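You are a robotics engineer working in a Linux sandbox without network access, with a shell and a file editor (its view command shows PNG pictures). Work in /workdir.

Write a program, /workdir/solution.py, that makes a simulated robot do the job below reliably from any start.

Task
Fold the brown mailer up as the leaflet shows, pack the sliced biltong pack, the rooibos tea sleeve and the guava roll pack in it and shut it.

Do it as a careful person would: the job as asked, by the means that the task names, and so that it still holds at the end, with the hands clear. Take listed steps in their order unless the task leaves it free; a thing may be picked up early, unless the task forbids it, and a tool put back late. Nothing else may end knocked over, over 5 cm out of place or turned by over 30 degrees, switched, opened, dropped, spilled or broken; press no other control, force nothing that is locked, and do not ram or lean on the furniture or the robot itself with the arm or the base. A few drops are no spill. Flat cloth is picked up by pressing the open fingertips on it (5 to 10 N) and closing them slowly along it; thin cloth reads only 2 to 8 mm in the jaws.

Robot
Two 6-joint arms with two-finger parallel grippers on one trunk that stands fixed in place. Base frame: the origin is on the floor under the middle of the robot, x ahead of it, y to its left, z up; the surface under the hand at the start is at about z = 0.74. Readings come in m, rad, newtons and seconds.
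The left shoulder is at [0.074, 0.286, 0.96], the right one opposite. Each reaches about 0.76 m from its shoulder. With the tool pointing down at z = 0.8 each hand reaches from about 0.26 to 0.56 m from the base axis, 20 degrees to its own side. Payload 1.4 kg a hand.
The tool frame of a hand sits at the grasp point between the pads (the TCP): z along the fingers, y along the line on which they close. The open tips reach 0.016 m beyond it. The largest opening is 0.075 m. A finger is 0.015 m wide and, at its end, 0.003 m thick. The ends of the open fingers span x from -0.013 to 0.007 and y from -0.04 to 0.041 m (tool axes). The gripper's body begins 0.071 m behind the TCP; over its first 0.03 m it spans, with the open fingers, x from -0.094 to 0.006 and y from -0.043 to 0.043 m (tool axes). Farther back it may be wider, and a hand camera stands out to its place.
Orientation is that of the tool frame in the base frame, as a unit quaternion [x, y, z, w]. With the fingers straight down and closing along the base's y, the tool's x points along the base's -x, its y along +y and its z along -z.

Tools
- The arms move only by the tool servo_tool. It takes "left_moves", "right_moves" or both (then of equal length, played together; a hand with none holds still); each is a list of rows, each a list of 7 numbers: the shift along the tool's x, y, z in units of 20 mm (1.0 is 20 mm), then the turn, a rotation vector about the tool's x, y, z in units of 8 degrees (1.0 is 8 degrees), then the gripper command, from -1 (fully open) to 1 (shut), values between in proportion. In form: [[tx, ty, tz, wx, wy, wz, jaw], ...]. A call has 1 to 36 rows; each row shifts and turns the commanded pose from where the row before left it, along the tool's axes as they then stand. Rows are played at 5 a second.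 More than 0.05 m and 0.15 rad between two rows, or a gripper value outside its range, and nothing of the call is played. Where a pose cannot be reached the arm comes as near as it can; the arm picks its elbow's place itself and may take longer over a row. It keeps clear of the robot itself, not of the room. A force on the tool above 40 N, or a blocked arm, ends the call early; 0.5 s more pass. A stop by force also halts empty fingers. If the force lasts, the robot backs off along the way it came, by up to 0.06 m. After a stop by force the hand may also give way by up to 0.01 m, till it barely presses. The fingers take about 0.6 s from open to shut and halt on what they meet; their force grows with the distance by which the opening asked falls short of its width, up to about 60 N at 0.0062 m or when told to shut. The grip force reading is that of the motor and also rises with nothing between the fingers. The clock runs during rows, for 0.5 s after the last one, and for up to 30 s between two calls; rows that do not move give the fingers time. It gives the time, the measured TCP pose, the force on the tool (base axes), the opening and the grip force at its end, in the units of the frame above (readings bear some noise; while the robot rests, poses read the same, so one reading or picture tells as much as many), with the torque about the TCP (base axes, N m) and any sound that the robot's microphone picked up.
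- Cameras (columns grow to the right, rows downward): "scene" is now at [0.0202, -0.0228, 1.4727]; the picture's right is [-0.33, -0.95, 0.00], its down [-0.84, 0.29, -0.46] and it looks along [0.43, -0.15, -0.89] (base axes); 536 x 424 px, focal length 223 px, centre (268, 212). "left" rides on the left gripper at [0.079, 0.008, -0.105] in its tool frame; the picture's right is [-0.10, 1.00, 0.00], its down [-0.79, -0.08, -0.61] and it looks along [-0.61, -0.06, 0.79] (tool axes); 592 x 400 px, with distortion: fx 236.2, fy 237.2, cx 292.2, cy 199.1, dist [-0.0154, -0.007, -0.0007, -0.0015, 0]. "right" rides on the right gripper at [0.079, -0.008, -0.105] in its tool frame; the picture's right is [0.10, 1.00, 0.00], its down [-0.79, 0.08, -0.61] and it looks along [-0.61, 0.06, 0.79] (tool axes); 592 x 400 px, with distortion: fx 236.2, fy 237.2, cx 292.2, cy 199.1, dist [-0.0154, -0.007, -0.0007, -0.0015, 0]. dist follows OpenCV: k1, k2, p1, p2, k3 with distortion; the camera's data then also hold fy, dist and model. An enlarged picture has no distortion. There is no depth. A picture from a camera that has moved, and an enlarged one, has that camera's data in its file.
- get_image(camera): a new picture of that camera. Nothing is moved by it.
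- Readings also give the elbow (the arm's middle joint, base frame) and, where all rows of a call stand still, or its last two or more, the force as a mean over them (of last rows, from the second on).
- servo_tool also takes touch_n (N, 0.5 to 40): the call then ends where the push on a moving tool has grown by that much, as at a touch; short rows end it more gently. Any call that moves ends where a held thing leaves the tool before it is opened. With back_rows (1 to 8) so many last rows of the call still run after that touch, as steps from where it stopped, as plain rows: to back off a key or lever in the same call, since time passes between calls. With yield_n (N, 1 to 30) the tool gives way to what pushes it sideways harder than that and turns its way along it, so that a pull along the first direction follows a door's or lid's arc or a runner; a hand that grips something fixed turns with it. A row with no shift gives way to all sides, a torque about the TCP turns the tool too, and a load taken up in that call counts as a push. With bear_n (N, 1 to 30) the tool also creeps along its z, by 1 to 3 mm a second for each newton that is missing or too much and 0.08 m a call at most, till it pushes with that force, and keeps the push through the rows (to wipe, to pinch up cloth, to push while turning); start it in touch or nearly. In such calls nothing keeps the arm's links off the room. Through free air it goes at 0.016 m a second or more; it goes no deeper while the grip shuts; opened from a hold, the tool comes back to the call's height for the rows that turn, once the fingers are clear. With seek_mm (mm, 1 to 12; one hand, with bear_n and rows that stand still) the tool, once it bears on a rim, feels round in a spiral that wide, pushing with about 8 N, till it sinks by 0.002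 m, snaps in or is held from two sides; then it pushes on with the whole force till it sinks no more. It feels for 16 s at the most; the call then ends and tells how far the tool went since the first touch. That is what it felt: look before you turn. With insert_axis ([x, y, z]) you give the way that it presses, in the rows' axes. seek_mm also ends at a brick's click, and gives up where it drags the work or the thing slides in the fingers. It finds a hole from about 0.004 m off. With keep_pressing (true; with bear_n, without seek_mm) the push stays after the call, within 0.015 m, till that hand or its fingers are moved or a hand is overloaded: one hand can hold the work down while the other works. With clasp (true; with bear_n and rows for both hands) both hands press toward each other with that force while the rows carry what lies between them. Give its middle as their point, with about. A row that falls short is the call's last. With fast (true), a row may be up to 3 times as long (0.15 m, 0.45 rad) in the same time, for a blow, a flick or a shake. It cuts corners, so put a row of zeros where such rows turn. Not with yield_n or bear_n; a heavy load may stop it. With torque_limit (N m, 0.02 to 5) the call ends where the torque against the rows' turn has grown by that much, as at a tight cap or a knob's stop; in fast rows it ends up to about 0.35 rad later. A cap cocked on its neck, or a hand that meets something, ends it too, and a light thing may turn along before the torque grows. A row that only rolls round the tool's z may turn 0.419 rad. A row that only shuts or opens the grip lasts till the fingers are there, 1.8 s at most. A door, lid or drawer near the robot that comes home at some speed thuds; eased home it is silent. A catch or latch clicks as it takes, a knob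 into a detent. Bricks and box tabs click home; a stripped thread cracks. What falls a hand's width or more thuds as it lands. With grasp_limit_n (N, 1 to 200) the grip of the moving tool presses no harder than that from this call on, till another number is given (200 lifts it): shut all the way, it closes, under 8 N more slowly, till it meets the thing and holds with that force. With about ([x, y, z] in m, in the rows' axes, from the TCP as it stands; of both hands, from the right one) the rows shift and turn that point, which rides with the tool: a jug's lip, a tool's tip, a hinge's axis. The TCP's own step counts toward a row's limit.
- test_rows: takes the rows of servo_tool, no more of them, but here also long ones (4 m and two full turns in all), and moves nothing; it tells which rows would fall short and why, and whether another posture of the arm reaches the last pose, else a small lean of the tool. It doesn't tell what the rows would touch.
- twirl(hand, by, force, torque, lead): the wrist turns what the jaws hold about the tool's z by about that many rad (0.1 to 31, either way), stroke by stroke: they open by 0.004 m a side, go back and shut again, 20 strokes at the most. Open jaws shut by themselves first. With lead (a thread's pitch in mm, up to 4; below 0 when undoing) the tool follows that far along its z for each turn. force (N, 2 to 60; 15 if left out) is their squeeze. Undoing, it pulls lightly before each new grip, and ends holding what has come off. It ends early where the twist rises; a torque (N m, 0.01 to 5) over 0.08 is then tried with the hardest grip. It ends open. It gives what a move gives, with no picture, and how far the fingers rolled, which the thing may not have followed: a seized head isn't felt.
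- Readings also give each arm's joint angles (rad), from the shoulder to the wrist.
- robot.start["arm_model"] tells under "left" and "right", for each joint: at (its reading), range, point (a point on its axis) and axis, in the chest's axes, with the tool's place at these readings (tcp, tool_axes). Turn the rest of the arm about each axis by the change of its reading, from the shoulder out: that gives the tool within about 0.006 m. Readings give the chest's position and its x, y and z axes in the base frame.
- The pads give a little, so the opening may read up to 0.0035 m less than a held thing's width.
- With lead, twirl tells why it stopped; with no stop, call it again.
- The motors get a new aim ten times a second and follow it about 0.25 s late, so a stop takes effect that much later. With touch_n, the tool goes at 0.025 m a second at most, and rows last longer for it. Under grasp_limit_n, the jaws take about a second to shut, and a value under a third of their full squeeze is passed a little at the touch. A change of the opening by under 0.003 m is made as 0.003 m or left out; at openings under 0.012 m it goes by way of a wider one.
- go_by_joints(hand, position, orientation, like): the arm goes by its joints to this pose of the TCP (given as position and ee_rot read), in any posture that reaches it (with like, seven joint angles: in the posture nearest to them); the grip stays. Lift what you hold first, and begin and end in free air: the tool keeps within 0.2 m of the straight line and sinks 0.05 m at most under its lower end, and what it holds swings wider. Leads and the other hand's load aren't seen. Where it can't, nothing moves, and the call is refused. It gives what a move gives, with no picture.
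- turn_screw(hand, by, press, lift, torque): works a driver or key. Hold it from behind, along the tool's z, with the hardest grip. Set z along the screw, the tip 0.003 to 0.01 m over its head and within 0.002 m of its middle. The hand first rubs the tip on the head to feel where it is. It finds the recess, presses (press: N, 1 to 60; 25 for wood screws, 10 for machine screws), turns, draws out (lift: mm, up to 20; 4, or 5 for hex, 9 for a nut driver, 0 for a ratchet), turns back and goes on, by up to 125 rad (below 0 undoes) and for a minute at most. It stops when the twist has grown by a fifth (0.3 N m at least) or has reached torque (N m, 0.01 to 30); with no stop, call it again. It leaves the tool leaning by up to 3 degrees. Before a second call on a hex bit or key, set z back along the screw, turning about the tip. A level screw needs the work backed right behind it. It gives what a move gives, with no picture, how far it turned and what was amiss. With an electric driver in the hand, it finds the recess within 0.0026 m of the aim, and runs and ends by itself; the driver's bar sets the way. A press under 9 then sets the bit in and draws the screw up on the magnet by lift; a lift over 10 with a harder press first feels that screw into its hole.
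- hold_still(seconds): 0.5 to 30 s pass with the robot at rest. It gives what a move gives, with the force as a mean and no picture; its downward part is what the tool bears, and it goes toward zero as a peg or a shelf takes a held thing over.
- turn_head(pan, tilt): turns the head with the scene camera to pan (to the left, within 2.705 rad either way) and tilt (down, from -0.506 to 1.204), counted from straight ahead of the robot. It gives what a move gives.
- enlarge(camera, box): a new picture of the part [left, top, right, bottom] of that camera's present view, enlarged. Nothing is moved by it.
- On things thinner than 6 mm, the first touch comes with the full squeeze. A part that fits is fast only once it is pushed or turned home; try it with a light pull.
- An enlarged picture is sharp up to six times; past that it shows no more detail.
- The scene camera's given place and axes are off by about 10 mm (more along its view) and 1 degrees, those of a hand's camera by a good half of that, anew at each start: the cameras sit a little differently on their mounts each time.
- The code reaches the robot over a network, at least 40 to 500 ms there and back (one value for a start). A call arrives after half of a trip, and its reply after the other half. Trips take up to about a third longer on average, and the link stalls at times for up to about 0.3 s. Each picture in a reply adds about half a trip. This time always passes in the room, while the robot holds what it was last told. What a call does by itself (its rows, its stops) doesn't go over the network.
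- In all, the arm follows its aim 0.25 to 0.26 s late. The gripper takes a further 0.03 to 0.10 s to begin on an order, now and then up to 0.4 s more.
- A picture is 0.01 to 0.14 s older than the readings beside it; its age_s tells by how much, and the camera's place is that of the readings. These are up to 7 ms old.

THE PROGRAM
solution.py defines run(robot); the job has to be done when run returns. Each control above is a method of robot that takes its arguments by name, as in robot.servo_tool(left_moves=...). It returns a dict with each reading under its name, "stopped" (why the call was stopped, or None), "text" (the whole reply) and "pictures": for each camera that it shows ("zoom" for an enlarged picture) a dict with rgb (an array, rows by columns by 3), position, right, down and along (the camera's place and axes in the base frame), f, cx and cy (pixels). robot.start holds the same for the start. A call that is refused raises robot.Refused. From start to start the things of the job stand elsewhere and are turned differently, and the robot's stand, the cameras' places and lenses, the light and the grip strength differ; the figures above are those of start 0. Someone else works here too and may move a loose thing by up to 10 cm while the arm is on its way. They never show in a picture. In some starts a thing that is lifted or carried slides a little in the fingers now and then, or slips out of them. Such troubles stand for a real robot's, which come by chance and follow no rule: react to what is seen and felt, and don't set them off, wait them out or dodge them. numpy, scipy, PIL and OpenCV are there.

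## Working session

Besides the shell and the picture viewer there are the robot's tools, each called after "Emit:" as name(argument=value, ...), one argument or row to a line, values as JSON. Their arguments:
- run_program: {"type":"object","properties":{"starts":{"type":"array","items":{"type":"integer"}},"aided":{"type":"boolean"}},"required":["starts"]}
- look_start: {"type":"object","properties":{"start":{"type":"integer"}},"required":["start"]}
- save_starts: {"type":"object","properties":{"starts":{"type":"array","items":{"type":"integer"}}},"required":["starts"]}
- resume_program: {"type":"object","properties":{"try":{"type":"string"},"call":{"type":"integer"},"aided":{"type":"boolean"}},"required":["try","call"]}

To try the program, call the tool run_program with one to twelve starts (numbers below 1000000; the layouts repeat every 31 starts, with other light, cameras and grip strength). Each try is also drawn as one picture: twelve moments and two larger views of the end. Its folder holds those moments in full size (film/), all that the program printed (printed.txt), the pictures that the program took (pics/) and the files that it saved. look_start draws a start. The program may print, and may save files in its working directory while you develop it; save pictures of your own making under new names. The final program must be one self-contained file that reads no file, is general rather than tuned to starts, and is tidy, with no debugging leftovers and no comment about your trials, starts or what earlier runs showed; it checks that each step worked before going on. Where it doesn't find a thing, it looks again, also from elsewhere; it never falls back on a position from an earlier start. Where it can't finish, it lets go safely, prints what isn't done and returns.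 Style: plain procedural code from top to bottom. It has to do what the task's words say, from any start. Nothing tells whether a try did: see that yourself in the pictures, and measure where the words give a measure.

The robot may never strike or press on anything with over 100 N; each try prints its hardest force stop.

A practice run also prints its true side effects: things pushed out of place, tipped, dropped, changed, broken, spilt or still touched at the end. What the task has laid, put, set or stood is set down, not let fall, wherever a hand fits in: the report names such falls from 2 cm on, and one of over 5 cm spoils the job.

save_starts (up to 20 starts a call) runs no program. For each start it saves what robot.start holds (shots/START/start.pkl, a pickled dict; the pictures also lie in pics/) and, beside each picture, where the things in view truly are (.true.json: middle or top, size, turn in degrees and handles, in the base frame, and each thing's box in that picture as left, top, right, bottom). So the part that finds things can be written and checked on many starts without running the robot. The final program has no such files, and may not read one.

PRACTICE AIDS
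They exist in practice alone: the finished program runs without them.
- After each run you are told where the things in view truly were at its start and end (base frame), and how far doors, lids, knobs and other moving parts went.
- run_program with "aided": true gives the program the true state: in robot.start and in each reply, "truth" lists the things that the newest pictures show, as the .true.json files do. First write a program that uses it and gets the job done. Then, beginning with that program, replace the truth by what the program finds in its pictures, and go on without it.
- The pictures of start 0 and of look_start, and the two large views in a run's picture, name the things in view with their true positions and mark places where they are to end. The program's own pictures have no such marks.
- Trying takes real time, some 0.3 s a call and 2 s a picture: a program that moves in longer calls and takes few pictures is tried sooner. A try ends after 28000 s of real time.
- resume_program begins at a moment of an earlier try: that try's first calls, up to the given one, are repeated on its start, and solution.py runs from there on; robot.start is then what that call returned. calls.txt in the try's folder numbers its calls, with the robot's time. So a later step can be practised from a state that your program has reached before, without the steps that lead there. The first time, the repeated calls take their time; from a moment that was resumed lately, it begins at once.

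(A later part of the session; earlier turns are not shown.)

Emit:
run_program(
  starts=[218,221,224,227,230,233],
)

```text
start 218: the program ran to its end; ended at 707 s after 363 calls; force stops 0; side effects: none; picture: runs/106_start218/film.png
truly, at the start (base frame, m): brown mailer middle [0.389, 0.039, 0.741], turned -75.0 degrees; sliced biltong pack middle [0.335, 0.503, 0.748], turned -155.0 degrees; brown mailer inside top [0.393, 0.04, 0.743], turned -75.0 degrees; rooibos tea sleeve middle [0.583, -0.203, 0.749], turned -106.0 degrees; guava roll pack middle [0.344, -0.294, 0.748], turned 34.0 degrees; brown mailer left wall top middle [0.342, 0.213, 0.741], turned to 0.0 degrees (shut 90.0, open 0.0); brown mailer left outer wall middle [0.352, 0.174, 0.741], turned to 0.0 degrees (shut 90.0, open 0.0); brown mailer left inner wall middle [0.332, 0.251, 0.741], turned to 0.0 degrees (shut 90.0, open 0.0); brown mailer left front ear middle [0.262, 0.137, 0.741], turned to -0.0 degrees (shut 90.0, open 0.0); brown mailer left back ear middle [0.449, 0.188, 0.741], turned to 0.0 degrees (shut 90.0, open 0.0); brown mailer right front ear middle [0.329, -0.109, 0.741], turned to -0.0 degrees (shut 90.0, open 0.0); brown mailer right outer wall middle [0.426, -0.096, 0.741], turned to -0.0 degrees (shut 90.0, open 0.0); brown mailer right wall top middle [0.436, -0.134, 0.741], turned to 0.0 degrees (shut 90.0, open 0.0); brown mailer right inner wall middle [0.447, -0.172, 0.741], turned to 0.0 degrees (shut 90.0, open 0.0); brown mailer front wall middle [0.295, 0.014, 0.741], turned to 0.0 degrees (shut 90.0, open 0.0); brown mailer back wall middle [0.484, 0.065, 0.741], turned to -0.0 degrees (shut 90.0, open 0.0)
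truly, at the end (base frame, m): brown mailer middle [0.397, -0.011, 0.741], turned -91.0 degrees; brown mailer left wall top middle [0.399, 0.089, 0.815], turned to 90.0 degrees (shut 90.0, open 0.0); brown mailer right wall top middle [0.396, -0.112, 0.814], turned to 92.8 degrees (shut 90.0, open 0.0); brown mailer left front ear middle [0.364, 0.089, 0.777], turned to 89.6 degrees (shut 90.0, open 0.0); brown mailer right front ear middle [0.362, -0.111, 0.777], turned to 89.7 degrees (shut 90.0, open 0.0); brown mailer left outer wall middle [0.399, 0.092, 0.778], turned to 89.6 degrees (shut 90.0, open 0.0); brown mailer left lid wing middle [0.4, 0.076, 0.785], turned to 99.4 degrees (shut 90.0, open 0.0); brown mailer left inner wall middle [0.398, 0.085, 0.779], turned to 89.4 degrees (shut 90.0, open 0.0); brown mailer right outer wall middle [0.396, -0.115, 0.778], turned to 89.6 degrees (shut 90.0, open 0.0); brown mailer right lid wing middle [0.398, -0.099, 0.785], turned to 99.1 degrees (shut 90.0, open 0.0); brown mailer right inner wall middle [0.396, -0.108, 0.778], turned to 86.6 degrees (shut 90.0, open 0.0); brown mailer lid middle [0.398, -0.011, 0.812], turned to 91.3 degrees (shut 90.0, open 0.0); brown mailer front wall middle [0.336, -0.011, 0.778], turned to 89.3 degrees (shut 90.0, open 0.0); brown mailer tuck flap middle [0.339, -0.011, 0.777], turned to 88.3 degrees (shut 90.0, open 0.0); brown mailer back wall middle [0.458, -0.012, 0.778], turned to 90.9 degrees (shut 90.0, open 0.0)
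truly, parts that move: brown mailer left wall top turns from 90 (shut) to 0 (open) degrees: 0 at the start, -0.1 to 99 on the way, 90 at the end; brown mailer left outer wall turns from 90 (shut) to 0 (open) degrees: 0 at the start, 0 to 90.3 on the way, 89.6 at the end; brown mailer left inner wall turns from 90 (shut) to 0 (open) degrees: 0 at the start, -0.1 to 111 on the way, 89.4 at the end; brown mailer left front ear turns from 90 (shut) to 0 (open) degrees: -0 at the start, -77 to 172.1 on the way, 89.6 at the end; brown mailer left back ear turns from 90 (shut) to 0 (open) degrees: 0 at the start, 0 to 172 on the way, 89.6 at the end; brown mailer right front ear turns from 90 (shut) to 0 (open) degrees: -0 at the start, -77 to 172 on the way, 89.7 at the end; brown mailer right outer wall turns from 90 (shut) to 0 (open) degrees: -0 at the start, -0 to 90.3 on the way, 89.6 at the end; brown mailer right wall top turns from 90 (shut) to 0 (open) degrees: 0 at the start, 0 to 98.2 on the way, 92.8 at the end
The mailer is folded, packed and shut.

start 221: the program ran to its end; ended at 705 s after 363 calls; force stops 0; side effects: none; picture: runs/106_start221/film.png
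truly, at the start (base frame, m): brown mailer middle [0.382, -0.036, 0.741], turned 142.0 degrees; sliced biltong pack middle [0.544, 0.344, 0.748], turned 31.0 degrees; brown mailer inside top [0.38, -0.039, 0.743], turned 142.0 degrees; rooibos tea sleeve middle [0.449, -0.388, 0.749], turned 174.0 degrees; guava roll pack middle [0.405, -0.491, 0.748], turned 40.0 degrees; brown mailer right outer wall middle [0.272, 0.05, 0.741], turned to 0.0 degrees (shut 90.0, open 0.0); brown mailer right wall top middle [0.24, 0.075, 0.741], turned to 0.0 degrees (shut 90.0, open 0.0); brown mailer left lid wing middle [0.357, -0.263, 0.741], turned to 0.0 degrees (shut 90.0, open 0.0); brown mailer right inner wall middle [0.209, 0.099, 0.741], turned to 0.0 degrees (shut 90.0, open 0.0); brown mailer lid middle [0.263, -0.189, 0.741], turned to -0.0 degrees (shut 90.0, open 0.0); brown mailer right front ear middle [0.341, 0.119, 0.741], turned to -0.0 degrees (shut 90.0, open 0.0); brown mailer right back ear middle [0.222, -0.034, 0.741], turned to 0.0 degrees (shut 90.0, open 0.0); brown mailer tuck flap middle [0.206, -0.262, 0.741], turned to -0.0 degrees (shut 90.0, open 0.0); brown mailer left back ear middle [0.423, -0.191, 0.741], turned to 0.0 degrees (shut 90.0, open 0.0); brown mailer back wall middle [0.322, -0.113, 0.741], turned to -0.0 degrees (shut 90.0, open 0.0); brown mailer front wall middle [0.442, 0.041, 0.741], turned to 0.0 degrees (shut 90.0, open 0.0)
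truly, at the end (base frame, m): brown mailer middle [0.403, -0.006, 0.741], turned -89.0 degrees; brown mailer right wall top middle [0.405, -0.106, 0.814], turned to 92.8 degrees (shut 90.0, open 0.0); brown mailer left wall top middle [0.401, 0.094, 0.815], turned to 87.9 degrees (shut 90.0, open 0.0); brown mailer right front ear middle [0.371, -0.107, 0.777], turned to 89.6 degrees (shut 90.0, open 0.0); brown mailer right outer wall middle [0.405, -0.11, 0.778], turned to 89.6 degrees (shut 90.0, open 0.0); brown mailer right lid wing middle [0.406, -0.094, 0.785], turned to 99.0 degrees (shut 90.0, open 0.0); brown mailer left front ear middle [0.367, 0.093, 0.777], turned to 89.6 degrees (shut 90.0, open 0.0); brown mailer right inner wall middle [0.405, -0.102, 0.778], turned to 86.6 degrees (shut 90.0, open 0.0); brown mailer left outer wall middle [0.401, 0.097, 0.778], turned to 89.6 degrees (shut 90.0, open 0.0); brown mailer left lid wing middle [0.403, 0.082, 0.785], turned to 99.2 degrees (shut 90.0, open 0.0); brown mailer left inner wall middle [0.401, 0.09, 0.779], turned to 91.6 degrees (shut 90.0, open 0.0); brown mailer lid middle [0.404, -0.006, 0.812], turned to 91.2 degrees (shut 90.0, open 0.0); brown mailer front wall middle [0.341, -0.007, 0.778], turned to 89.3 degrees (shut 90.0, open 0.0); brown mailer tuck flap middle [0.344, -0.007, 0.777], turned to 88.5 degrees (shut 90.0, open 0.0); brown mailer back wall middle [0.464, -0.005, 0.778], turned to 91.0 degrees (shut 90.0, open 0.0)
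truly, parts that move: brown mailer right outer wall turns from 90 (shut) to 0 (open) degrees: 0 at the start, 0 to 90.3 on the way, 89.6 at the end; brown mailer right wall top turns from 90 (shut) to 0 (open) degrees: 0 at the start, 0 to 98.3 on the way, 92.8 at the end; brown mailer left lid wing turns from 90 (shut) to 0 (open) degrees: 0 at the start, -1.7 to 172 on the way, 99.2 at the end; brown mailer right inner wall turns from 90 (shut) to 0 (open) degrees: 0 at the start, 0 to 110.8 on the way, 86.6 at the end; brown mailer lid turns from 90 (shut) to 0 (open) degrees: -0 at the start, -19.1 to 91.2 on the way, 91.2 at the end; brown mailer right front ear turns from 90 (shut) to 0 (open) degrees: -0 at the start, -76.5 to 172 on the way, 89.6 at the end; brown mailer right back ear turns from 90 (shut) to 0 (open) degrees: 0 at the start, 0 to 172 on the way, 89.6 at the end; brown mailer tuck flap turns from 90 (shut) to 0 (open) degrees: -0 at the start, -0.6 to 114.3 on the way, 88.5 at the end
The mailer is folded, packed and shut.

start 224: the program ran to its end; ended at 731 s after 366 calls; force stops 0; side effects: none; picture: runs/106_start224/film.png
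truly, at the start (base frame, m): brown mailer middle [0.253, -0.046, 0.741], turned -85.0 degrees; sliced biltong pack middle [0.499, 0.287, 0.748], turned 8.0 degrees; brown mailer inside top [0.257, -0.046, 0.743], turned -85.0 degrees; rooibos tea sleeve middle [0.469, -0.277, 0.749], turned 167.0 degrees; guava roll pack middle [0.306, -0.37, 0.748], turned -74.0 degrees; brown mailer right inner wall middle [0.272, -0.264, 0.741], turned to 0.0 degrees (shut 90.0, open 0.0); brown mailer left outer wall middle [0.241, 0.094, 0.741], turned to 0.0 degrees (shut 90.0, open 0.0); brown mailer right wall top middle [0.268, -0.225, 0.741], turned to 0.0 degrees (shut 90.0, open 0.0); brown mailer left back ear middle [0.338, 0.09, 0.741], turned to 0.0 degrees (shut 90.0, open 0.0); brown mailer left wall top middle [0.237, 0.133, 0.741], turned to 0.0 degrees (shut 90.0, open 0.0); brown mailer right outer wall middle [0.265, -0.185, 0.741], turned to -0.0 degrees (shut 90.0, open 0.0); brown mailer left inner wall middle [0.234, 0.172, 0.741], turned to 0.0 degrees (shut 90.0, open 0.0); brown mailer left front ear middle [0.145, 0.073, 0.741], turned to -0.0 degrees (shut 90.0, open 0.0); brown mailer back wall middle [0.351, -0.037, 0.741], turned to -0.0 degrees (shut 90.0, open 0.0); brown mailer right back ear middle [0.36, -0.165, 0.741], turned to 0.0 degrees (shut 90.0, open 0.0); brown mailer right front ear middle [0.168, -0.181, 0.741], turned to -0.0 degrees (shut 90.0, open 0.0)
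truly, at the end (base frame, m): brown mailer middle [0.41, -0.005, 0.741], turned -89.0 degrees; brown mailer right wall top middle [0.412, -0.105, 0.814], turned to 93.2 degrees (shut 90.0, open 0.0); brown mailer left wall top middle [0.408, 0.095, 0.814], turned to 91.2 degrees (shut 90.0, open 0.0); brown mailer right front ear middle [0.378, -0.106, 0.777], turned to 89.6 degrees (shut 90.0, open 0.0); brown mailer left front ear middle [0.374, 0.095, 0.777], turned to 89.6 degrees (shut 90.0, open 0.0); brown mailer right outer wall middle [0.412, -0.108, 0.778], turned to 89.6 degrees (shut 90.0, open 0.0); brown mailer right lid wing middle [0.414, -0.092, 0.785], turned to 99.5 degrees (shut 90.0, open 0.0); brown mailer left outer wall middle [0.408, 0.099, 0.778], turned to 89.6 degrees (shut 90.0, open 0.0); brown mailer left lid wing middle [0.41, 0.083, 0.785], turned to 99.4 degrees (shut 90.0, open 0.0); brown mailer right inner wall middle [0.412, -0.101, 0.778], turned to 86.2 degrees (shut 90.0, open 0.0); brown mailer left inner wall middle [0.408, 0.092, 0.778], turned to 88.2 degrees (shut 90.0, open 0.0); brown mailer lid middle [0.411, -0.005, 0.812], turned to 91.5 degrees (shut 90.0, open 0.0); brown mailer front wall middle [0.348, -0.006, 0.778], turned to 89.3 degrees (shut 90.0, open 0.0); brown mailer tuck flap middle [0.352, -0.006, 0.777], turned to 88.2 degrees (shut 90.0, open 0.0); brown mailer back wall middle [0.471, -0.003, 0.778], turned to 90.7 degrees (shut 90.0, open 0.0); leaflet middle [0.711, -0.32, 0.873], turned -66.0 degrees
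truly, parts that move: brown mailer right inner wall turns from 90 (shut) to 0 (open) degrees: 0 at the start, 0 to 112 on the way, 86.2 at the end; brown mailer left outer wall turns from 90 (shut) to 0 (open) degrees: 0 at the start, 0 to 90.3 on the way, 89.6 at the end; brown mailer right wall top turns from 90 (shut) to 0 (open) degrees: 0 at the start, 0 to 98.8 on the way, 93.2 at the end; brown mailer left back ear turns from 90 (shut) to 0 (open) degrees: 0 at the start, 0 to 172 on the way, 89.6 at the end; brown mailer left wall top turns from 90 (shut) to 0 (open) degrees: 0 at the start, 0 to 99 on the way, 91.2 at the end; brown mailer right outer wall turns from 90 (shut) to 0 (open) degrees: -0 at the start, -0 to 90.4 on the way, 89.6 at the end; brown mailer left inner wall turns from 90 (shut) to 0 (open) degrees: 0 at the start, 0 to 110.4 on the way, 88.2 at the end; brown mailer left front ear turns from 90 (shut) to 0 (open) degrees: -0 at the start, -77.3 to 172.1 on the way, 89.6 at the end
The mailer is folded, packed and shut.

start 227: the program ran to its end; ended at 703 s after 372 calls; force stops 0; side effects: none; picture: runs/106_start227/film.png
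truly, at the start (base frame, m): brown mailer middle [0.449, 0.006, 0.741], turned -41.0 degrees; sliced biltong pack middle [0.479, 0.329, 0.748], turned -158.0 degrees; brown mailer inside top [0.452, 0.009, 0.743], turned -41.0 degrees; rooibos tea sleeve middle [0.545, -0.336, 0.749], turned -143.0 degrees; guava roll pack middle [0.372, -0.393, 0.748], turned 12.0 degrees; brown mailer front wall middle [0.384, -0.068, 0.741], turned to 0.0 degrees (shut 90.0, open 0.0); brown mailer right front ear middle [0.481, -0.151, 0.741], turned to -0.0 degrees (shut 90.0, open 0.0); brown mailer left front ear middle [0.289, 0.018, 0.741], turned to -0.0 degrees (shut 90.0, open 0.0); brown mailer right outer wall middle [0.554, -0.087, 0.741], turned to 0.0 degrees (shut 90.0, open 0.0); brown mailer left lid wing middle [0.489, 0.23, 0.741], turned to 0.0 degrees (shut 90.0, open 0.0); brown mailer right wall top middle [0.584, -0.114, 0.741], turned to 0.0 degrees (shut 90.0, open 0.0); brown mailer right inner wall middle [0.613, -0.14, 0.741], turned to 0.0 degrees (shut 90.0, open 0.0); brown mailer left back ear middle [0.418, 0.163, 0.741], turned to 0.0 degrees (shut 90.0, open 0.0); brown mailer left outer wall middle [0.344, 0.098, 0.741], turned to 0.0 degrees (shut 90.0, open 0.0); brown mailer left inner wall middle [0.285, 0.151, 0.741], turned to 0.0 degrees (shut 90.0, open 0.0); brown mailer left wall top middle [0.314, 0.125, 0.741], turned to 0.0 degrees (shut 90.0, open 0.0)
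truly, at the end (base frame, m): brown mailer middle [0.395, 0.01, 0.741], turned -88.0 degrees; brown mailer right wall top middle [0.398, -0.09, 0.814], turned to 92.9 degrees (shut 90.0, open 0.0); brown mailer left wall top middle [0.392, 0.11, 0.815], turned to 89.5 degrees (shut 90.0, open 0.0); brown mailer right front ear middle [0.363, -0.091, 0.777], turned to 89.6 degrees (shut 90.0, open 0.0); brown mailer right outer wall middle [0.398, -0.093, 0.778], turned to 89.6 degrees (shut 90.0, open 0.0); brown mailer right lid wing middle [0.398, -0.077, 0.785], turned to 99.1 degrees (shut 90.0, open 0.0); brown mailer left front ear middle [0.358, 0.109, 0.777], turned to 89.6 degrees (shut 90.0, open 0.0); brown mailer right inner wall middle [0.397, -0.086, 0.778], turned to 86.5 degrees (shut 90.0, open 0.0); brown mailer left outer wall middle [0.392, 0.114, 0.778], turned to 89.6 degrees (shut 90.0, open 0.0); brown mailer left lid wing middle [0.393, 0.098, 0.785], turned to 98.9 degrees (shut 90.0, open 0.0); brown mailer left inner wall middle [0.392, 0.107, 0.779], turned to 89.9 degrees (shut 90.0, open 0.0); brown mailer lid middle [0.395, 0.01, 0.812], turned to 91.2 degrees (shut 90.0, open 0.0); brown mailer front wall middle [0.333, 0.009, 0.778], turned to 89.3 degrees (shut 90.0, open 0.0); brown mailer tuck flap middle [0.336, 0.009, 0.777], turned to 88.4 degrees (shut 90.0, open 0.0); brown mailer back wall middle [0.456, 0.012, 0.778], turned to 91.0 degrees (shut 90.0, open 0.0)
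truly, parts that move: brown mailer front wall turns from 90 (shut) to 0 (open) degrees: 0 at the start, 0 to 160.9 on the way, 89.3 at the end; brown mailer right front ear turns from 90 (shut) to 0 (open) degrees: -0 at the start, -77.2 to 172 on the way, 89.6 at the end; brown mailer left front ear turns from 90 (shut) to 0 (open) degrees: -0 at the start, -77.2 to 172 on the way, 89.6 at the end; brown mailer right outer wall turns from 90 (shut) to 0 (open) degrees: 0 at the start, 0 to 90.3 on the way, 89.6 at the end; brown mailer left lid wing turns from 90 (shut) to 0 (open) degrees: 0 at the start, -1.6 to 172 on the way, 98.9 at the end; brown mailer right wall top turns from 90 (shut) to 0 (open) degrees: 0 at the start, 0 to 98.5 on the way, 92.9 at the end; brown mailer right inner wall turns from 90 (shut) to 0 (open) degrees: 0 at the start, 0 to 110.2 on the way, 86.5 at the end; brown mailer left back ear turns from 90 (shut) to 0 (open) degrees: 0 at the start, 0 to 172 on the way, 89.6 at the end
The mailer is folded, packed and shut.

start 230: the program ran to its end; ended at 708 s after 362 calls; force stops 0; side effects: none; picture: runs/106_start230/film.png
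truly, at the start (base frame, m): brown mailer middle [0.302, -0.104, 0.741], turned -75.0 degrees; sliced biltong pack middle [0.481, 0.413, 0.748], turned -61.0 degrees; brown mailer inside top [0.305, -0.103, 0.743], turned -75.0 degrees; rooibos tea sleeve middle [0.462, -0.472, 0.749], turned -4.0 degrees; guava roll pack middle [0.229, -0.426, 0.748], turned 118.0 degrees; brown mailer left outer wall middle [0.266, 0.032, 0.741], turned to 0.0 degrees (shut 90.0, open 0.0); brown mailer left wall top middle [0.256, 0.07, 0.741], turned to 0.0 degrees (shut 90.0, open 0.0); brown mailer left inner wall middle [0.246, 0.108, 0.741], turned to 0.0 degrees (shut 90.0, open 0.0); brown mailer left front ear middle [0.176, -0.005, 0.741], turned to -0.0 degrees (shut 90.0, open 0.0); brown mailer left back ear middle [0.363, 0.044, 0.741], turned to 0.0 degrees (shut 90.0, open 0.0); brown mailer right outer wall middle [0.337, -0.239, 0.741], turned to -0.0 degrees (shut 90.0, open 0.0); brown mailer right wall top middle [0.347, -0.278, 0.741], turned to 0.0 degrees (shut 90.0, open 0.0); brown mailer right front ear middle [0.24, -0.252, 0.741], turned to -0.0 degrees (shut 90.0, open 0.0); brown mailer right inner wall middle [0.357, -0.316, 0.741], turned to 0.0 degrees (shut 90.0, open 0.0); brown mailer front wall middle [0.207, -0.128, 0.741], turned to 0.0 degrees (shut 90.0, open 0.0); brown mailer right back ear middle [0.427, -0.203, 0.741], turned to 0.0 degrees (shut 90.0, open 0.0)
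truly, at the end (base frame, m): brown mailer right wall top middle [0.387, -0.1, 0.814], turned to 91.3 degrees (shut 90.0, open 0.0); brown mailer left wall top middle [0.392, 0.1, 0.814], turned to 90.8 degrees (shut 90.0, open 0.0); brown mailer right outer wall middle [0.387, -0.104, 0.778], turned to 89.6 degrees (shut 90.0, open 0.0); brown mailer right lid wing middle [0.388, -0.088, 0.785], turned to 99.0 degrees (shut 90.0, open 0.0); brown mailer left outer wall middle [0.392, 0.103, 0.778], turned to 89.6 degrees (shut 90.0, open 0.0); brown mailer left lid wing middle [0.393, 0.088, 0.785], turned to 98.5 degrees (shut 90.0, open 0.0); brown mailer right inner wall middle [0.387, -0.097, 0.778], turned to 88.2 degrees (shut 90.0, open 0.0); brown mailer left inner wall middle [0.392, 0.096, 0.778], turned to 88.6 degrees (shut 90.0, open 0.0); brown mailer lid middle [0.39, 0.0, 0.812], turned to 91.3 degrees (shut 90.0, open 0.0); brown mailer front wall middle [0.327, 0.001, 0.778], turned to 89.4 degrees (shut 90.0, open 0.0); brown mailer tuck flap middle [0.33, 0.001, 0.777], turned to 88.4 degrees (shut 90.0, open 0.0); brown mailer back wall middle [0.45, -0.002, 0.778], turned to 90.9 degrees (shut 90.0, open 0.0)
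truly, parts that move: brown mailer left outer wall turns from 90 (shut) to 0 (open) degrees: 0 at the start, 0 to 90.3 on the way, 89.6 at the end; brown mailer left wall top turns from 90 (shut) to 0 (open) degrees: 0 at the start, 0 to 97.7 on the way, 90.8 at the end; brown mailer left inner wall turns from 90 (shut) to 0 (open) degrees: 0 at the start, 0 to 111.2 on the way, 88.6 at the end; brown mailer left front ear turns from 90 (shut) to 0 (open) degrees: -0 at the start, -77.5 to 172.1 on the way, 89.6 at the end; brown mailer left back ear turns from 90 (shut) to 0 (open) degrees: 0 at the start, 0 to 172 on the way, 89.6 at the end; brown mailer right outer wall turns from 90 (shut) to 0 (open) degrees: -0 at the start, -0 to 90.3 on the way, 89.6 at the end; brown mailer right wall top turns from 90 (shut) to 0 (open) degrees: 0 at the start, 0 to 98.2 on the way, 91.3 at the end; brown mailer right front ear turns from 90 (shut) to 0 (open) degrees: -0 at the start, -77.5 to 172 on the way, 89.6 at the end
The mailer is folded, packed and shut.

start 233: the program ran to its end; ended at 349 s after 343 calls; force stops 0; side effects: none; picture: runs/106_start233/film.png
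truly, at the start (base frame, m): brown mailer middle [0.444, 0.093, 0.741], turned 41.0 degrees; sliced biltong pack middle [0.295, 0.449, 0.748], turned 49.0 degrees; brown mailer inside top [0.442, 0.096, 0.743], turned 41.0 degrees; rooibos tea sleeve middle [0.365, -0.279, 0.749], turned 158.0 degrees; guava roll pack middle [0.215, -0.27, 0.748], turned -47.0 degrees; brown mailer left lid wing middle [0.227, 0.163, 0.741], turned to 0.0 degrees (shut 90.0, open 0.0); brown mailer lid middle [0.317, 0.241, 0.741], turned to -0.0 degrees (shut 90.0, open 0.0); brown mailer left back ear middle [0.284, 0.083, 0.741], turned to 0.0 degrees (shut 90.0, open 0.0); brown mailer back wall middle [0.38, 0.168, 0.741], turned to -0.0 degrees (shut 90.0, open 0.0); brown mailer left inner wall middle [0.278, -0.05, 0.741], turned to 0.0 degrees (shut 90.0, open 0.0); brown mailer tuck flap middle [0.257, 0.311, 0.741], turned to -0.0 degrees (shut 90.0, open 0.0); brown mailer left wall top middle [0.308, -0.024, 0.741], turned to 0.0 degrees (shut 90.0, open 0.0); brown mailer left outer wall middle [0.338, 0.002, 0.741], turned to 0.0 degrees (shut 90.0, open 0.0); brown mailer left front ear middle [0.41, -0.063, 0.741], turned to -0.0 degrees (shut 90.0, open 0.0); brown mailer right lid wing middle [0.408, 0.318, 0.741], turned to 0.0 degrees (shut 90.0, open 0.0); brown mailer right back ear middle [0.478, 0.25, 0.741], turned to 0.0 degrees (shut 90.0, open 0.0)
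truly, at the end (base frame, m): brown mailer middle [0.444, 0.093, 0.741], turned 41.0 degrees; sliced biltong pack middle [0.325, 0.509, 0.748], turned 50.0 degrees; brown mailer inside top [0.442, 0.096, 0.743], turned 41.0 degrees; rooibos tea sleeve middle [0.364, -0.379, 0.749], turned 158.0 degrees; guava roll pack middle [0.215, -0.27, 0.748], turned -47.0 degrees; brown mailer tuck flap middle [0.257, 0.311, 0.741], turned to -0.0 degrees (shut 90.0, open 0.0); brown mailer right lid wing middle [0.408, 0.318, 0.741], turned to 0.0 degrees (shut 90.0, open 0.0); brown mailer left inner wall middle [0.278, -0.05, 0.741], turned to 0.0 degrees (shut 90.0, open 0.0); brown mailer lid middle [0.317, 0.241, 0.741], turned to -0.0 degrees (shut 90.0, open 0.0); brown mailer left wall top middle [0.308, -0.024, 0.741], turned to 0.0 degrees (shut 90.0, open 0.0); brown mailer left front ear middle [0.41, -0.063, 0.741], turned to -0.0 degrees (shut 90.0, open 0.0); brown mailer right back ear middle [0.478, 0.25, 0.741], turned to 0.0 degrees (shut 90.0, open 0.0); brown mailer left outer wall middle [0.338, 0.002, 0.741], turned to 0.0 degrees (shut 90.0, open 0.0); brown mailer back wall middle [0.38, 0.168, 0.741], turned to -0.0 degrees (shut 90.0, open 0.0); brown mailer left lid wing middle [0.227, 0.163, 0.741], turned to 0.0 degrees (shut 90.0, open 0.0); brown mailer left back ear middle [0.284, 0.083, 0.741], turned to 0.0 degrees (shut 90.0, open 0.0)
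truly, parts that move: brown mailer left lid wing turns from 90 (shut) to 0 (open) degrees: 0 at the start, 0 to 0 on the way, 0 at the end; brown mailer lid turns from 90 (shut) to 0 (open) degrees: -0 at the start, -0 to -0 on the way, -0 at the end; brown mailer left back ear turns from 90 (shut) to 0 (open) degrees: 0 at the start, 0 to 0 on the way, 0 at the end; brown mailer back wall turns from 90 (shut) to 0 (open) degrees: -0 at the start, -0 to -0 on the way, -0 at the end; brown mailer left inner wall turns from 90 (shut) to 0 (open) degrees: 0 at the start, 0 to 0 on the way, 0 at the end; brown mailer tuck flap turns from 90 (shut) to 0 (open) degrees: -0 at the start, -0 to -0 on the way, -0 at the end; brown mailer left wall top turns from 90 (shut) to 0 (open) degrees: 0 at the start, 0 to 0 on the way, 0 at the end; brown mailer left outer wall turns from 90 (shut) to 0 (open) degrees: 0 at the start, 0 to 0 on the way, 0 at the end
Stopped: the rooibos tea sleeve could not be seen from above.  Not done: clearing the work place, laying the mailer square, folding the back ears, raising the front wall, folding the front ears, raising the back wall, locking the sides, packing, folding the lid's wings and flap, shutting the lid.
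```

View /workdir/runs/106_start233/film.png

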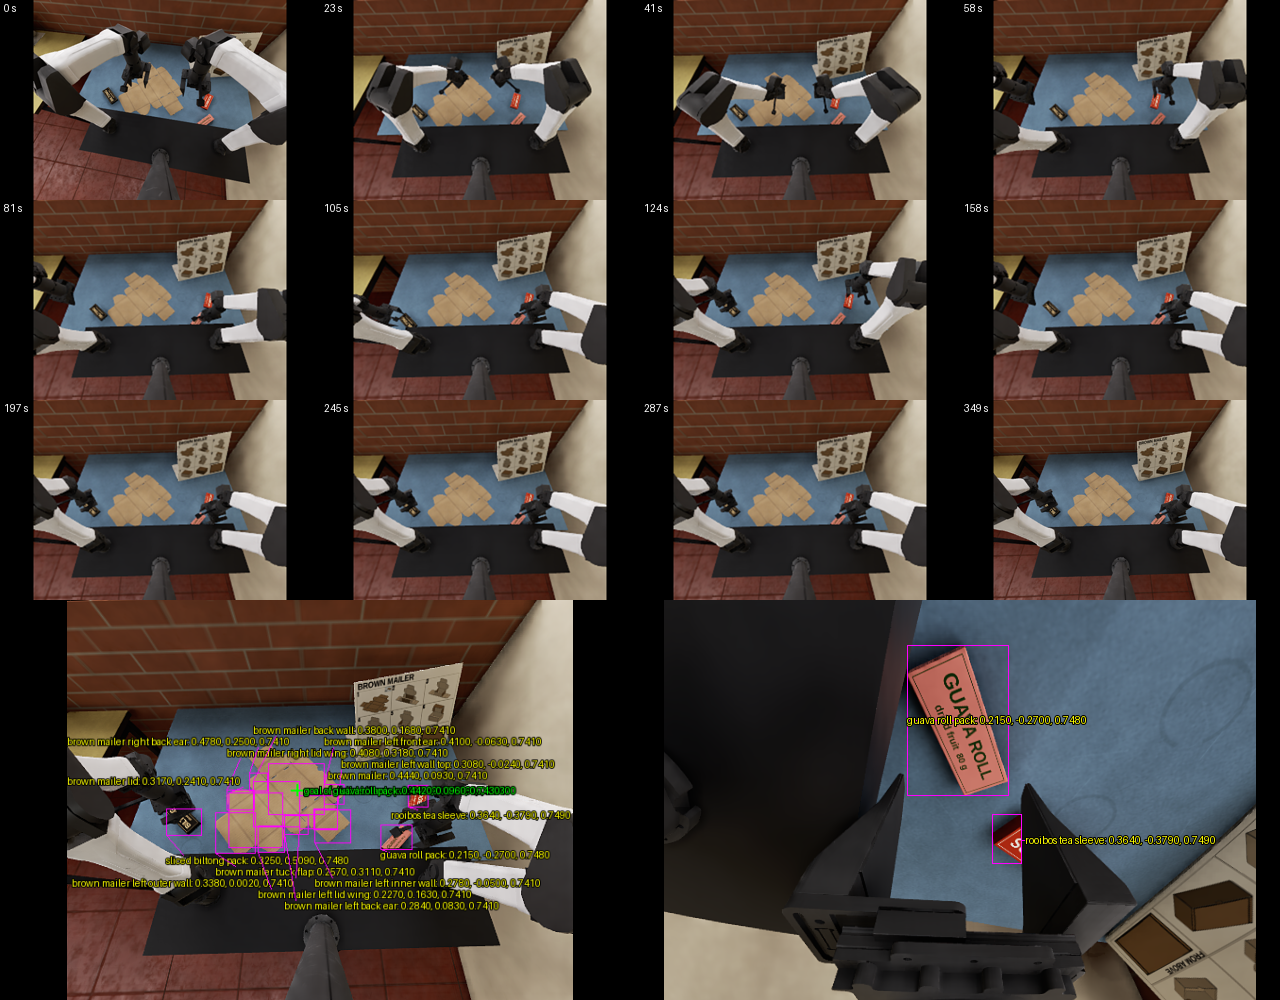

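```bash
cd /workdir; cat src/cc_find.py; cat src/dd_aside.py
```

```text
# ---------------------------------------------------------------- finding things

PACKS = {'sliced biltong pack': (140, 56, 17), 'rooibos tea sleeve': (125, 54, 18), 'guava roll pack': (115, 44, 17)}
OWN_COLOUR = dict(zip(PACKS, ('black', 'red', 'red')))
CELL = 6
GRID = np.stack(np.meshgrid(np.arange(60, 960, CELL), np.arange(-810, 810, CELL), [0], indexing='ij'), -1)[:, :, 0]


def from_above(view, colour, height=0):
    return np.nan_to_num(seen(view, colour, GRID + vec(0, 0, height))).astype(np.float32)


def spot_frame(spot):
    return pose((spot[0], spot[1], 0), turn(0, 0, spot[2]))


def find_box(view, box, yaws):
    """Search a view for a box of this shape, turned in any of these ways; gives its place, or None."""
    fit = from_above(view, 'card') - from_above(view, 'blue')
    eye = camera_pose(view, job['mean'])[:3, 3]
    best = (0,)
    for yaw in yaws:
        shape = np.zeros((141, 141), np.uint8)
        for corners in outlines({**box, 'yaw': yaw}):
            shadow = eye + (corners - eye) * eye[2] / (eye[2] - corners[:, 2:]) - (box['x'], box['y'], 0)
            cv2.fillPoly(shape, [np.round((shadow[:, 1::-1] / CELL + 70) * 16).astype(np.int32)], 1, shift=4)
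        ring = cv2.dilate(shape, np.ones((9, 9))) - shape
        scores = cv2.filter2D(fit, -1, (shape / shape.sum() - ring / ring.sum()) / 2, borderType=cv2.BORDER_CONSTANT)
        best = max(best, (scores.max(), *GRID.reshape(-1, 3)[scores.argmax(), :2], yaw))
    D('   find_box', best)
    return dict(zip(('x', 'y', 'yaw'), best[1:])) if best[0] > 0.3 else None


def coverage(view, box):
    """The areas of card and of bare table (mm2) that a view shows within a box's outline."""
    camera = camera_pose(view, job['mean'])
    mask, table = np.zeros((2, *view['light'].shape), np.uint8)
    for corners in outlines(box):
        paint(mask, view, camera, corners, 1)
    paint(table, view, camera, np.array([vec(x, y, 0) for y, x in mirrored([(650, 220), (650, 740)])]), 1)
    pixel = (np.linalg.norm(camera[:3, 3] - box_frame(box)[:3, 3]) / view['lens'][0, 0]) ** 2
    return vec(*[(view[colour] * mask * table).sum() * pixel for colour in ('card', 'blue')])


def side_scores(view, name, spots, reach):
    """For each spot (x, y, yaw) and each side of a pack there, how well that side parts its colour from the ground."""
    length, width, height = PACKS[name]
    steps = np.linspace(-0.4, 0.4, 5)
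    rim = np.r_[steps * length + 0.5j * width, steps * 1j * width + length / 2]
    normals = np.repeat([1j, 1, -1j, -1], 5)
    heading = np.exp(1j * np.radians(spots[:, 2:]))
    rim, normals = spots[:, :1] + 1j * spots[:, 1:2] + np.r_[rim, -rim] * heading, normals * heading
    eye = camera_pose(view, job['mean'])[:2, 3] @ (1, 1j)
    heights = height * (((eye - rim) / normals).real < 0)
    scores = 0
    for offset in (0.5 * reach, reach):
        inner, outer = (np.stack([p.real, p.imag, heights], -1) for p in (rim - offset * normals, rim + offset * normals))
        on_table = (1 - seen(view, 'blue', inner)) * seen(view, 'blue', outer)
        ground = 0.65 * (1 - seen(view, 'red', outer)) if OWN_COLOUR[name] == 'red' else 0.4 * seen(view, 'card', outer)
        scores = scores + np.nan_to_num(np.maximum(on_table, seen(view, OWN_COLOUR[name], inner) * ground)) / 2
    return scores.reshape(-1, 4, 5).mean(2)


def has_colours(name, share):
    """Whether a patch may be the top of the named pack; share gives how much of a colour it has."""
    if OWN_COLOUR[name] == 'red':
        return (share('blue') < 0.2) & (share('red') > 0.55)
    return (share('blue') < 0.2) & (share('black') > 0.15) & (share('card') > 0.08) & (share('red') < 0.25)


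def looks_like(view, name, spot):
    """Whether what lies at a spot is the named pack; of the red ones, only the rooibos has white print."""
    length, width, height = PACKS[name]
    top = apply(spot_frame(spot), [(x * length, y * width, height) for x in np.linspace(-0.4, 0.4, 33)
                                   for y in np.linspace(-0.33, 0.33, 11)])
    if not has_colours(name, lambda colour: np.nan_to_num(seen(view, colour, top)).mean()):
        return False
    if OWN_COLOUR[name] != 'red':
        return True
    top = top[seen(view, 'red', top) > 0.5]
    redness = seen(view, 'redness', top)
    mottled = np.percentile(redness, 85) > min(np.percentile(redness, (45, 15)) * (1.18, 1.5))
    white_print = -np.corrcoef(redness, seen(view, 'light', top))[0, 1] if mottled else 0
    return white_print > 0.75 if 'rooibos' in name else white_print < 0.6


def find_pack(view, name):
    """Search a view for a pack lying on the table; gives how well it fits and its spot (x, y, yaw)."""
    likely = has_colours(name, lambda colour: cv2.blur(from_above(view, colour, PACKS[name][2]), (7, 7)))
    likely &= (GRID[..., 0] < 730) & (abs(GRID[..., 1]) < 700)
    spots = np.array([(x, y, yaw) for x, y, _ in GRID[likely] for yaw in range(0, 180, 10)], float).reshape(-1, 3)
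    fits = side_scores(view, name, spots, 9).sum(1)
    around = np.stack(np.meshgrid(*[np.arange(-3, 4)] * 3), -1).reshape(-1, 3)
    for _ in range(3):
        if not fits.any():
            break
        spot = spots[fits.argmax()]
        fits[np.linalg.norm((spots - spot)[:, :2], axis=1) < 45] = 0
        for step, reach in ((2, 6), (1, 4), (0.6, 3)):
            scores = side_scores(view, name, spot + step * around, reach).mean(1)
            spot = spot + step * around[scores > scores.max() - 0.02].mean(0)
        if looks_like(view, name, spot):
            return np.sort(side_scores(view, name, spot[None], 9)[0]) @ (0.25, 0.5, 0.25, 0), spot
    return 0, None


# ---------------------------------------------------------------- clearing the work place

PITCH = 10


def seen_on_table(names):
    """Look over the table, with the arms in one place after another; tells whether all these packs were found."""
    best = {name: (0.35, None) for name in names}
    for posture in LOOKOUTS:
        stand_back(posture=posture, height=130)
        for hand in HANDS:
            side = [(x, -SIDE[hand] * y, 0) for x in (170, 730) for y in (40, 680)]
            for view in (close_up(side), photo(hand)):
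                for name in names:
                    best[name] = max(best[name], find_pack(view, name), key=lambda found: found[0])
        if all(score > 0.7 for score, _ in best.values()):
            break
    job['spots'].update({name: spot for name, (_, spot) in best.items() if spot is not None})
    D('survey', {n[:7]: (round(s, 2), p) for n, (s, p) in best.items()})
    return all(spot is not None for _, spot in best.values())


def survey(names):
    insist(lambda: seen_on_table(names), 'not found: ' + ' or '.join(names), 2)


def nearer_hand(spot):
    return 'left' if spot[1] > 0 else 'right'


def look_down(name, pose_for):
    """Hover over a pack till the hand's camera sees it where it was thought to lie; gives the hand."""
    for _ in range(6):
        spot = job['spots'][name]
        hand = nearer_hand(spot)
        go_to({hand: eased(pose_for(hand, spot), 55, width=75)}, 60)
        score, found = find_pack(keep(photo(hand), 'pk'), name)
        D('  look_down', name[:7], round(score, 2), found, None if found is None else found - spot)
        if score < 0.35 or np.linalg.norm((found - spot)[:2]) > 140:
            survey([name])
            continue
        job['spots'][name] = found
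        if np.linalg.norm((found - spot)[:2]) < 20 and abs(wrap((found - spot)[2], 180)) < 15:
            return hand
    raise GiveUp(f'the {name} could not be seen from above')


def on_pack(frame, camera, height, width=0.0, down=0.0):
    """Fingers on either long side of a pack that lies along the camera's bearing, at the origin of a frame."""
    toward = vec(cos(camera), sin(camera), 0)
    return aim(10 * toward + vec(0, 0, height), -PITCH * toward, camera, width, push=(0, 0, -down), frame=frame)


def ease_of(hand, waypoint):
    """How far a pose, and the way down to it, keep from the joints' limits and from the robot's body."""
    rooms = [min(room, q[2] - 45) for q, room in (joints_for(hand, eased(waypoint, back)[0]) for back in (0, 55))]
    return min(*rooms, (apply(waypoint[0], (100, 0, -130))[0] - 170) / 3, (waypoint[0][0, 3] - 200) / 3)


def grasp_at(hand, spot, width=75, down=0.0):
    """The easier of the two ways to take a pack at a spot."""
    return max((on_pack(pose((*spot[:2], 0)), camera, 2, width, down) for camera in (spot[2], spot[2] + 180)),
               key=lambda waypoint: ease_of(hand, waypoint))


def pack_rim(name, spot):
    length, width, _ = PACKS[name]
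    return apply(spot_frame(spot), rim_of([mirrored([(length / 2, -width / 2), (length / 2, width / 2)])], 12)[0])


def gap_to_others(name, points):
    """How near points come to the other packs on the table."""
    gaps = [np.linalg.norm(np.maximum(abs(apply(np.linalg.inv(spot_frame(spot)), points)[..., :2])
                                      - vec(*PACKS[other][:2]) / 2, 0), axis=-1).min(-1)
            for other, spot in job['spots'].items() if other != name]
    return np.min(gaps + [np.full(points.shape[:-2], 1000)], axis=0)


def lies_well(name, spot, clear, margin=0):
    """Whether a pack at this spot is that far to the side of the work place, and easy to take."""
    rim, hand = pack_rim(name, spot), nearer_hand(spot)
    return (abs(rim[:, 1] - job['place']['y']).min() > clear + margin and abs(spot[1]) < 540 - margin
            and gap_to_others(name, rim) > 22 + margin and ease_of(hand, grasp_at(hand, spot)) > 10 + margin / 3)


def gaps_on_way(name, shift):
    """How near a pack comes to the others at ten points of a straight slide."""
    return gap_to_others(name, pack_rim(name, job['spots'][name]) + np.linspace(0.1, 1, 10)[:, None, None] * shift)


def better_spot(name, clear):
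    """The nearest spot at which a pack would lie well, if possible with a free way to it and room to spare."""
    spot = job['spots'][name]
    shifts = [vec(x, np.sign(spot[1]) * y, spot[2]) - spot for x in range(260, 560, 10) for y in range(200, 530, 10)]
    costs = [np.linalg.norm(shift) + 600 * np.mean(gaps_on_way(name, shift) < 6) for shift in shifts]
    for _, i, margin in sorted((cost + extra, i, margin) for i, cost in enumerate(costs)
                               for margin, extra in ((18, 0), (9, 150))):
        if lies_well(name, spot + shifts[i], clear, margin):
            return spot + shifts[i]
    raise GiveUp(f'there is no room for the {name}')


def on_top_of(hand, spot, camera, height=17, push=(0, 0, 0)):
    """Shut fingertips on the middle of a pack."""
    out = spot[:2] - shoulder(hand)[:2]
    lean = np.interp(np.linalg.norm(out), (250, 360, 440, 520, 600), (0, 10, 18, 30, 42))
    return aim((*spot[:2], height), lean * unit(out), camera, push=push)


def easy_bearing(hand, spots):
    """A bearing of the camera with which a hand can press on all these spots."""
    return max(range(60, 301, 15), key=lambda camera: np.mean(
        [min(ease_of(hand, on_top_of(hand, spot, camera)), 25) for spot in spots]) - abs(camera - 180) / 100)


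def about_to_press(hand, spot):
    return on_top_of(hand, spot, easy_bearing(hand, [spot]))


def slide_pack(name, clear):
    """Press on a pack and slide it to a better spot."""
    hand = look_down(name, about_to_press)
    start, end = job['spots'][name], better_spot(name, clear)
    way = unit(end - start)
    spots = np.linspace(start, end + 6 * way, 5)
    camera = easy_bearing(hand, spots)
    move({hand: [on_top_of(hand, start, camera, height) for height in (45, 26)]}, 70)
    height = 17 + bear_on(hand, on_top_of(hand, start, camera, push=(0, 0, -6)))
    D('  slide', name[:7], start, end, camera, round(height, 1))
    move({hand: [on_top_of(hand, spot, camera, height - 1, 3 * way - (0, 0, 6)) for spot in spots]
          + [on_top_of(hand, spots[-1], camera, height + up, (0, 0, -down)) for up, down in ((0, 5), (0, 0), (25, 0))]}, 70)
    brushed = gaps_on_way(name, end - start).min() < 8
    job['spots'][name] = end
    for other in [name] + [other for other in job['spots'] if brushed and other != name]:
        look_down(other, about_to_press)


def put_aside(names, clear):
    """Slide packs till each lies that far to the side of the work place, and is easy to take."""
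    for _ in range(4 * len(names)):
        amiss = [name for name in names if not lies_well(name, job['spots'][name], clear)]
        if not amiss:
            return
        slide_pack(max(amiss, key=lambda name: abs(job['spots'][name][1])), clear)
    raise GiveUp('the packs could not be moved out of the way')
```

```bash
cd /workdir && cat src/f_pack.py; cat src/h_run.py
```

```text
# ---------------------------------------------------------------- packing

def by_side(hand, width, x=99.7):
    """Fingers on either face of a locked side."""
    return at_box((SIDE[hand] * x, -12, 52), (0, 25), width)


def in_its_place():
    """Tell whether the folded box stands in its place; if not, take it by a side and put it back."""
    look()
    x, y, yaw = (the_box()[key] - job['place'][key] for key in ('x', 'y', 'yaw'))
    if np.hypot(x, y) < 45 and abs(wrap(yaw)) < 12:
        return True
    hand = 'left' if y > 0 else 'right'
    stand_back(posture=(330, 420, 170, 0, 0, 180), height=130)
    go_to({hand: eased(by_side(hand, 40, 220), 60)}, 110)
    move({hand: [eased(by_side(hand, 40), 60), by_side(hand, 40)] + [by_side(hand, 0)] * 7}, 80, grasp_limit_n=30); T('by side', [hand])
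    if holds_card(hand, 3.3):
        expect(job['place'], 6)
        move({hand: [by_side(hand, 0)]}, 80); T('brought', [hand])
    let_go(hand, 40, 60)
    move({hand: [eased(by_side(hand, 40, 260), 60)]}, 150)
    return False


def bring_back():
    insist(in_its_place, 'the mailer could not be put back in its place')


def holds(hand, name):
    return abs(read_width(hand) - PACKS[name][1] + 1) < 5


def take_pack(hand, name):
    """Grip a pack by its long sides and lift it; tells whether that has worked."""
    ready = grasp_at(hand, job['spots'][name])
    move({hand: [eased(ready, up=30), ready]}, 60)
    if (hand_pose(hand) - ready[0])[2, 3] > 9:
        return False
    job['held'] = hand, name
    move({hand: [eased(settle(hand, ready), width=0)] * 8}, 60, grasp_limit_n=15); T('gripped', [hand]); PK()
    return holds(hand, name) and carry(hand, name, [eased(ready, up=30, width=0)], 60)


def carry(hand, name, way, speed, **options):
    return move({hand: way}, speed, again=False, **options) and holds(hand, name)


def in_box(hand, x, z, width=0.0, down=0.0):
    """A hand with a pack over the box, x out from its middle; it leans to the front to keep the wrist off the lid."""
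    frame = box_frame(the_box()) @ pose((SIDE[hand] * x, 9, 0), turn(10, 0, 0))
    return on_pack(frame, outward(hand), z, width, down)


def lay_in(hand, name, height):
    """Carry the held pack over the side of the box and set it down at that height; tells whether it got there."""
    if not carry(hand, name, [in_box(hand, 290, 38)], 150, by_joints=True):
        return False
    look()
    if not carry(hand, name, [in_box(hand, x, z) for x, z in ((215, 38), (210, 128), (0, 128), (0, height + 18))], 80):
        return False
    T('over', [hand]); PK()
    move({hand: [in_box(hand, 0, height + 7, down=4)] * 2 + [in_box(hand, 0, height + 6)]}, 40); T('down', [hand]); PK()
    if miss_at_box(hand)[2] > 18:
        return False
    loose = PACKS[name][1] + 8
    move({hand: [in_box(hand, 0, height + 6, loose)] * 4 + [in_box(hand, 0, 105, loose)]}, 80); T('out', [hand]); PK()
    job['held'] = None
    move({hand: [in_box(hand, 290, 120, 62)]}, 150)
    return True


def put_back():
    """Set a pack that is still in a hand down where it was taken from."""
    if job['held'] and holds(*job['held']):
        hand, name = job['held']
        resting = grasp_at(hand, job['spots'][name], 0, 3)
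        go_to({hand: resting}, 110)
        move({hand: [eased(resting, up=20), resting]}, 60)
        move({hand: [eased(resting, width=75)] * 3 + [eased(resting, 55, width=75)]}, 60)
    job['held'] = None


def lies_in_box(hand, name, height):
    """Whether the hand, from over the box, sees a pack on top of what was there."""
    bring_back()
    go_to({hand: in_box(hand, 290, 120, 62)}, 110)
    move({hand: [in_box(hand, 0, 110, 62)]}, 150)
    length, width, thickness = PACKS[name]
    top = apply(box_frame(the_box()), [(x * length, y * width + 5, height + thickness)
                                       for x in np.linspace(-0.4, 0.4, 17) for y in np.linspace(-0.4, 0.4, 9)])
    share = np.nanmean(seen(keep(photo(hand), 'in'), OWN_COLOUR[name], top))
    D('  in box', name[:7], round(share, 2))
    move({hand: [in_box(hand, 290, 120, 75)]}, 150)
    return share > 0.35


def pack_one(name, height):
    """Lay a pack in the box, on what reaches up to that height; tells whether it lies there."""
    put_aside([name], 170)
    hand = look_down(name, grasp_at)
    if not (take_pack(hand, name) and lay_in(hand, name, height)):
        put_back()
        move({hand: [eased(here(hand), width=75)] * 3 + [above(eased(here(hand), width=75), 60)]}, 60)
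        if seen_on_table([name]):
            return False
    return lies_in_box(hand, name, height)


def pack():
    height = THICK
    bring_back()
    for name in PACKS:
        insist(lambda: pack_one(name, height), f'the {name} could not be packed')
        del job['spots'][name]
        height += PACKS[name][2]


# ---------------------------------------------------------------- the job

def get_ready():
    wake_up()
    insist(calibrate, 'the hands could not be located in the pictures', 3); T('start')


def clear_work_place():
    note_obstacles()
    survey(list(PACKS))
    put_aside(list(PACKS), 325); PK()


def place_blank():
    stand_back()
    locate_blank()
    lay_square()
    look(); T('square')


def stand_down():
    """Set down what is held, let go of the mailer and take both hands clear."""
    put_back()
    loose = {hand: eased(here(hand), width=max(30, job[hand]['width'])) for hand in HANDS}
    move({hand: [waypoint] * 3 + [eased(waypoint, 70)] for hand, waypoint in loose.items()}, 60)
    stand_back(height=200)


STEPS = (('finding the mailer', get_ready),
         ('clearing the work place', clear_work_place),
         ('laying the mailer square', place_blank),
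         ('folding the back ears', start_creases),
         ('raising the front wall', raise_front_wall),
         ('folding the front ears', fold_front_ears),
         ('raising the back wall', raise_back_wall),
         ('locking the sides', fold_sides),
         ('packing', pack),
         ("folding the lid's wings and flap", fold_lid),
         ('shutting the lid', shut_lid))


def run(robot):
    job.clear()
    job.update(robot=robot, reply=robot.start, astray=set(), clicks=0, spots={}, held=None)
    first_belief()
    for hand in HANDS:
        take_over(hand)
    for done, (_, step) in enumerate(STEPS):
        try:
            step()
        except (GiveUp, robot.Refused) as trouble:
            stand_down()
            print(f'Stopped: {trouble}.  Not done:', ', '.join(name for name, _ in STEPS[done:]) + '.')
            return
    print('The mailer is folded, packed and shut.')
```

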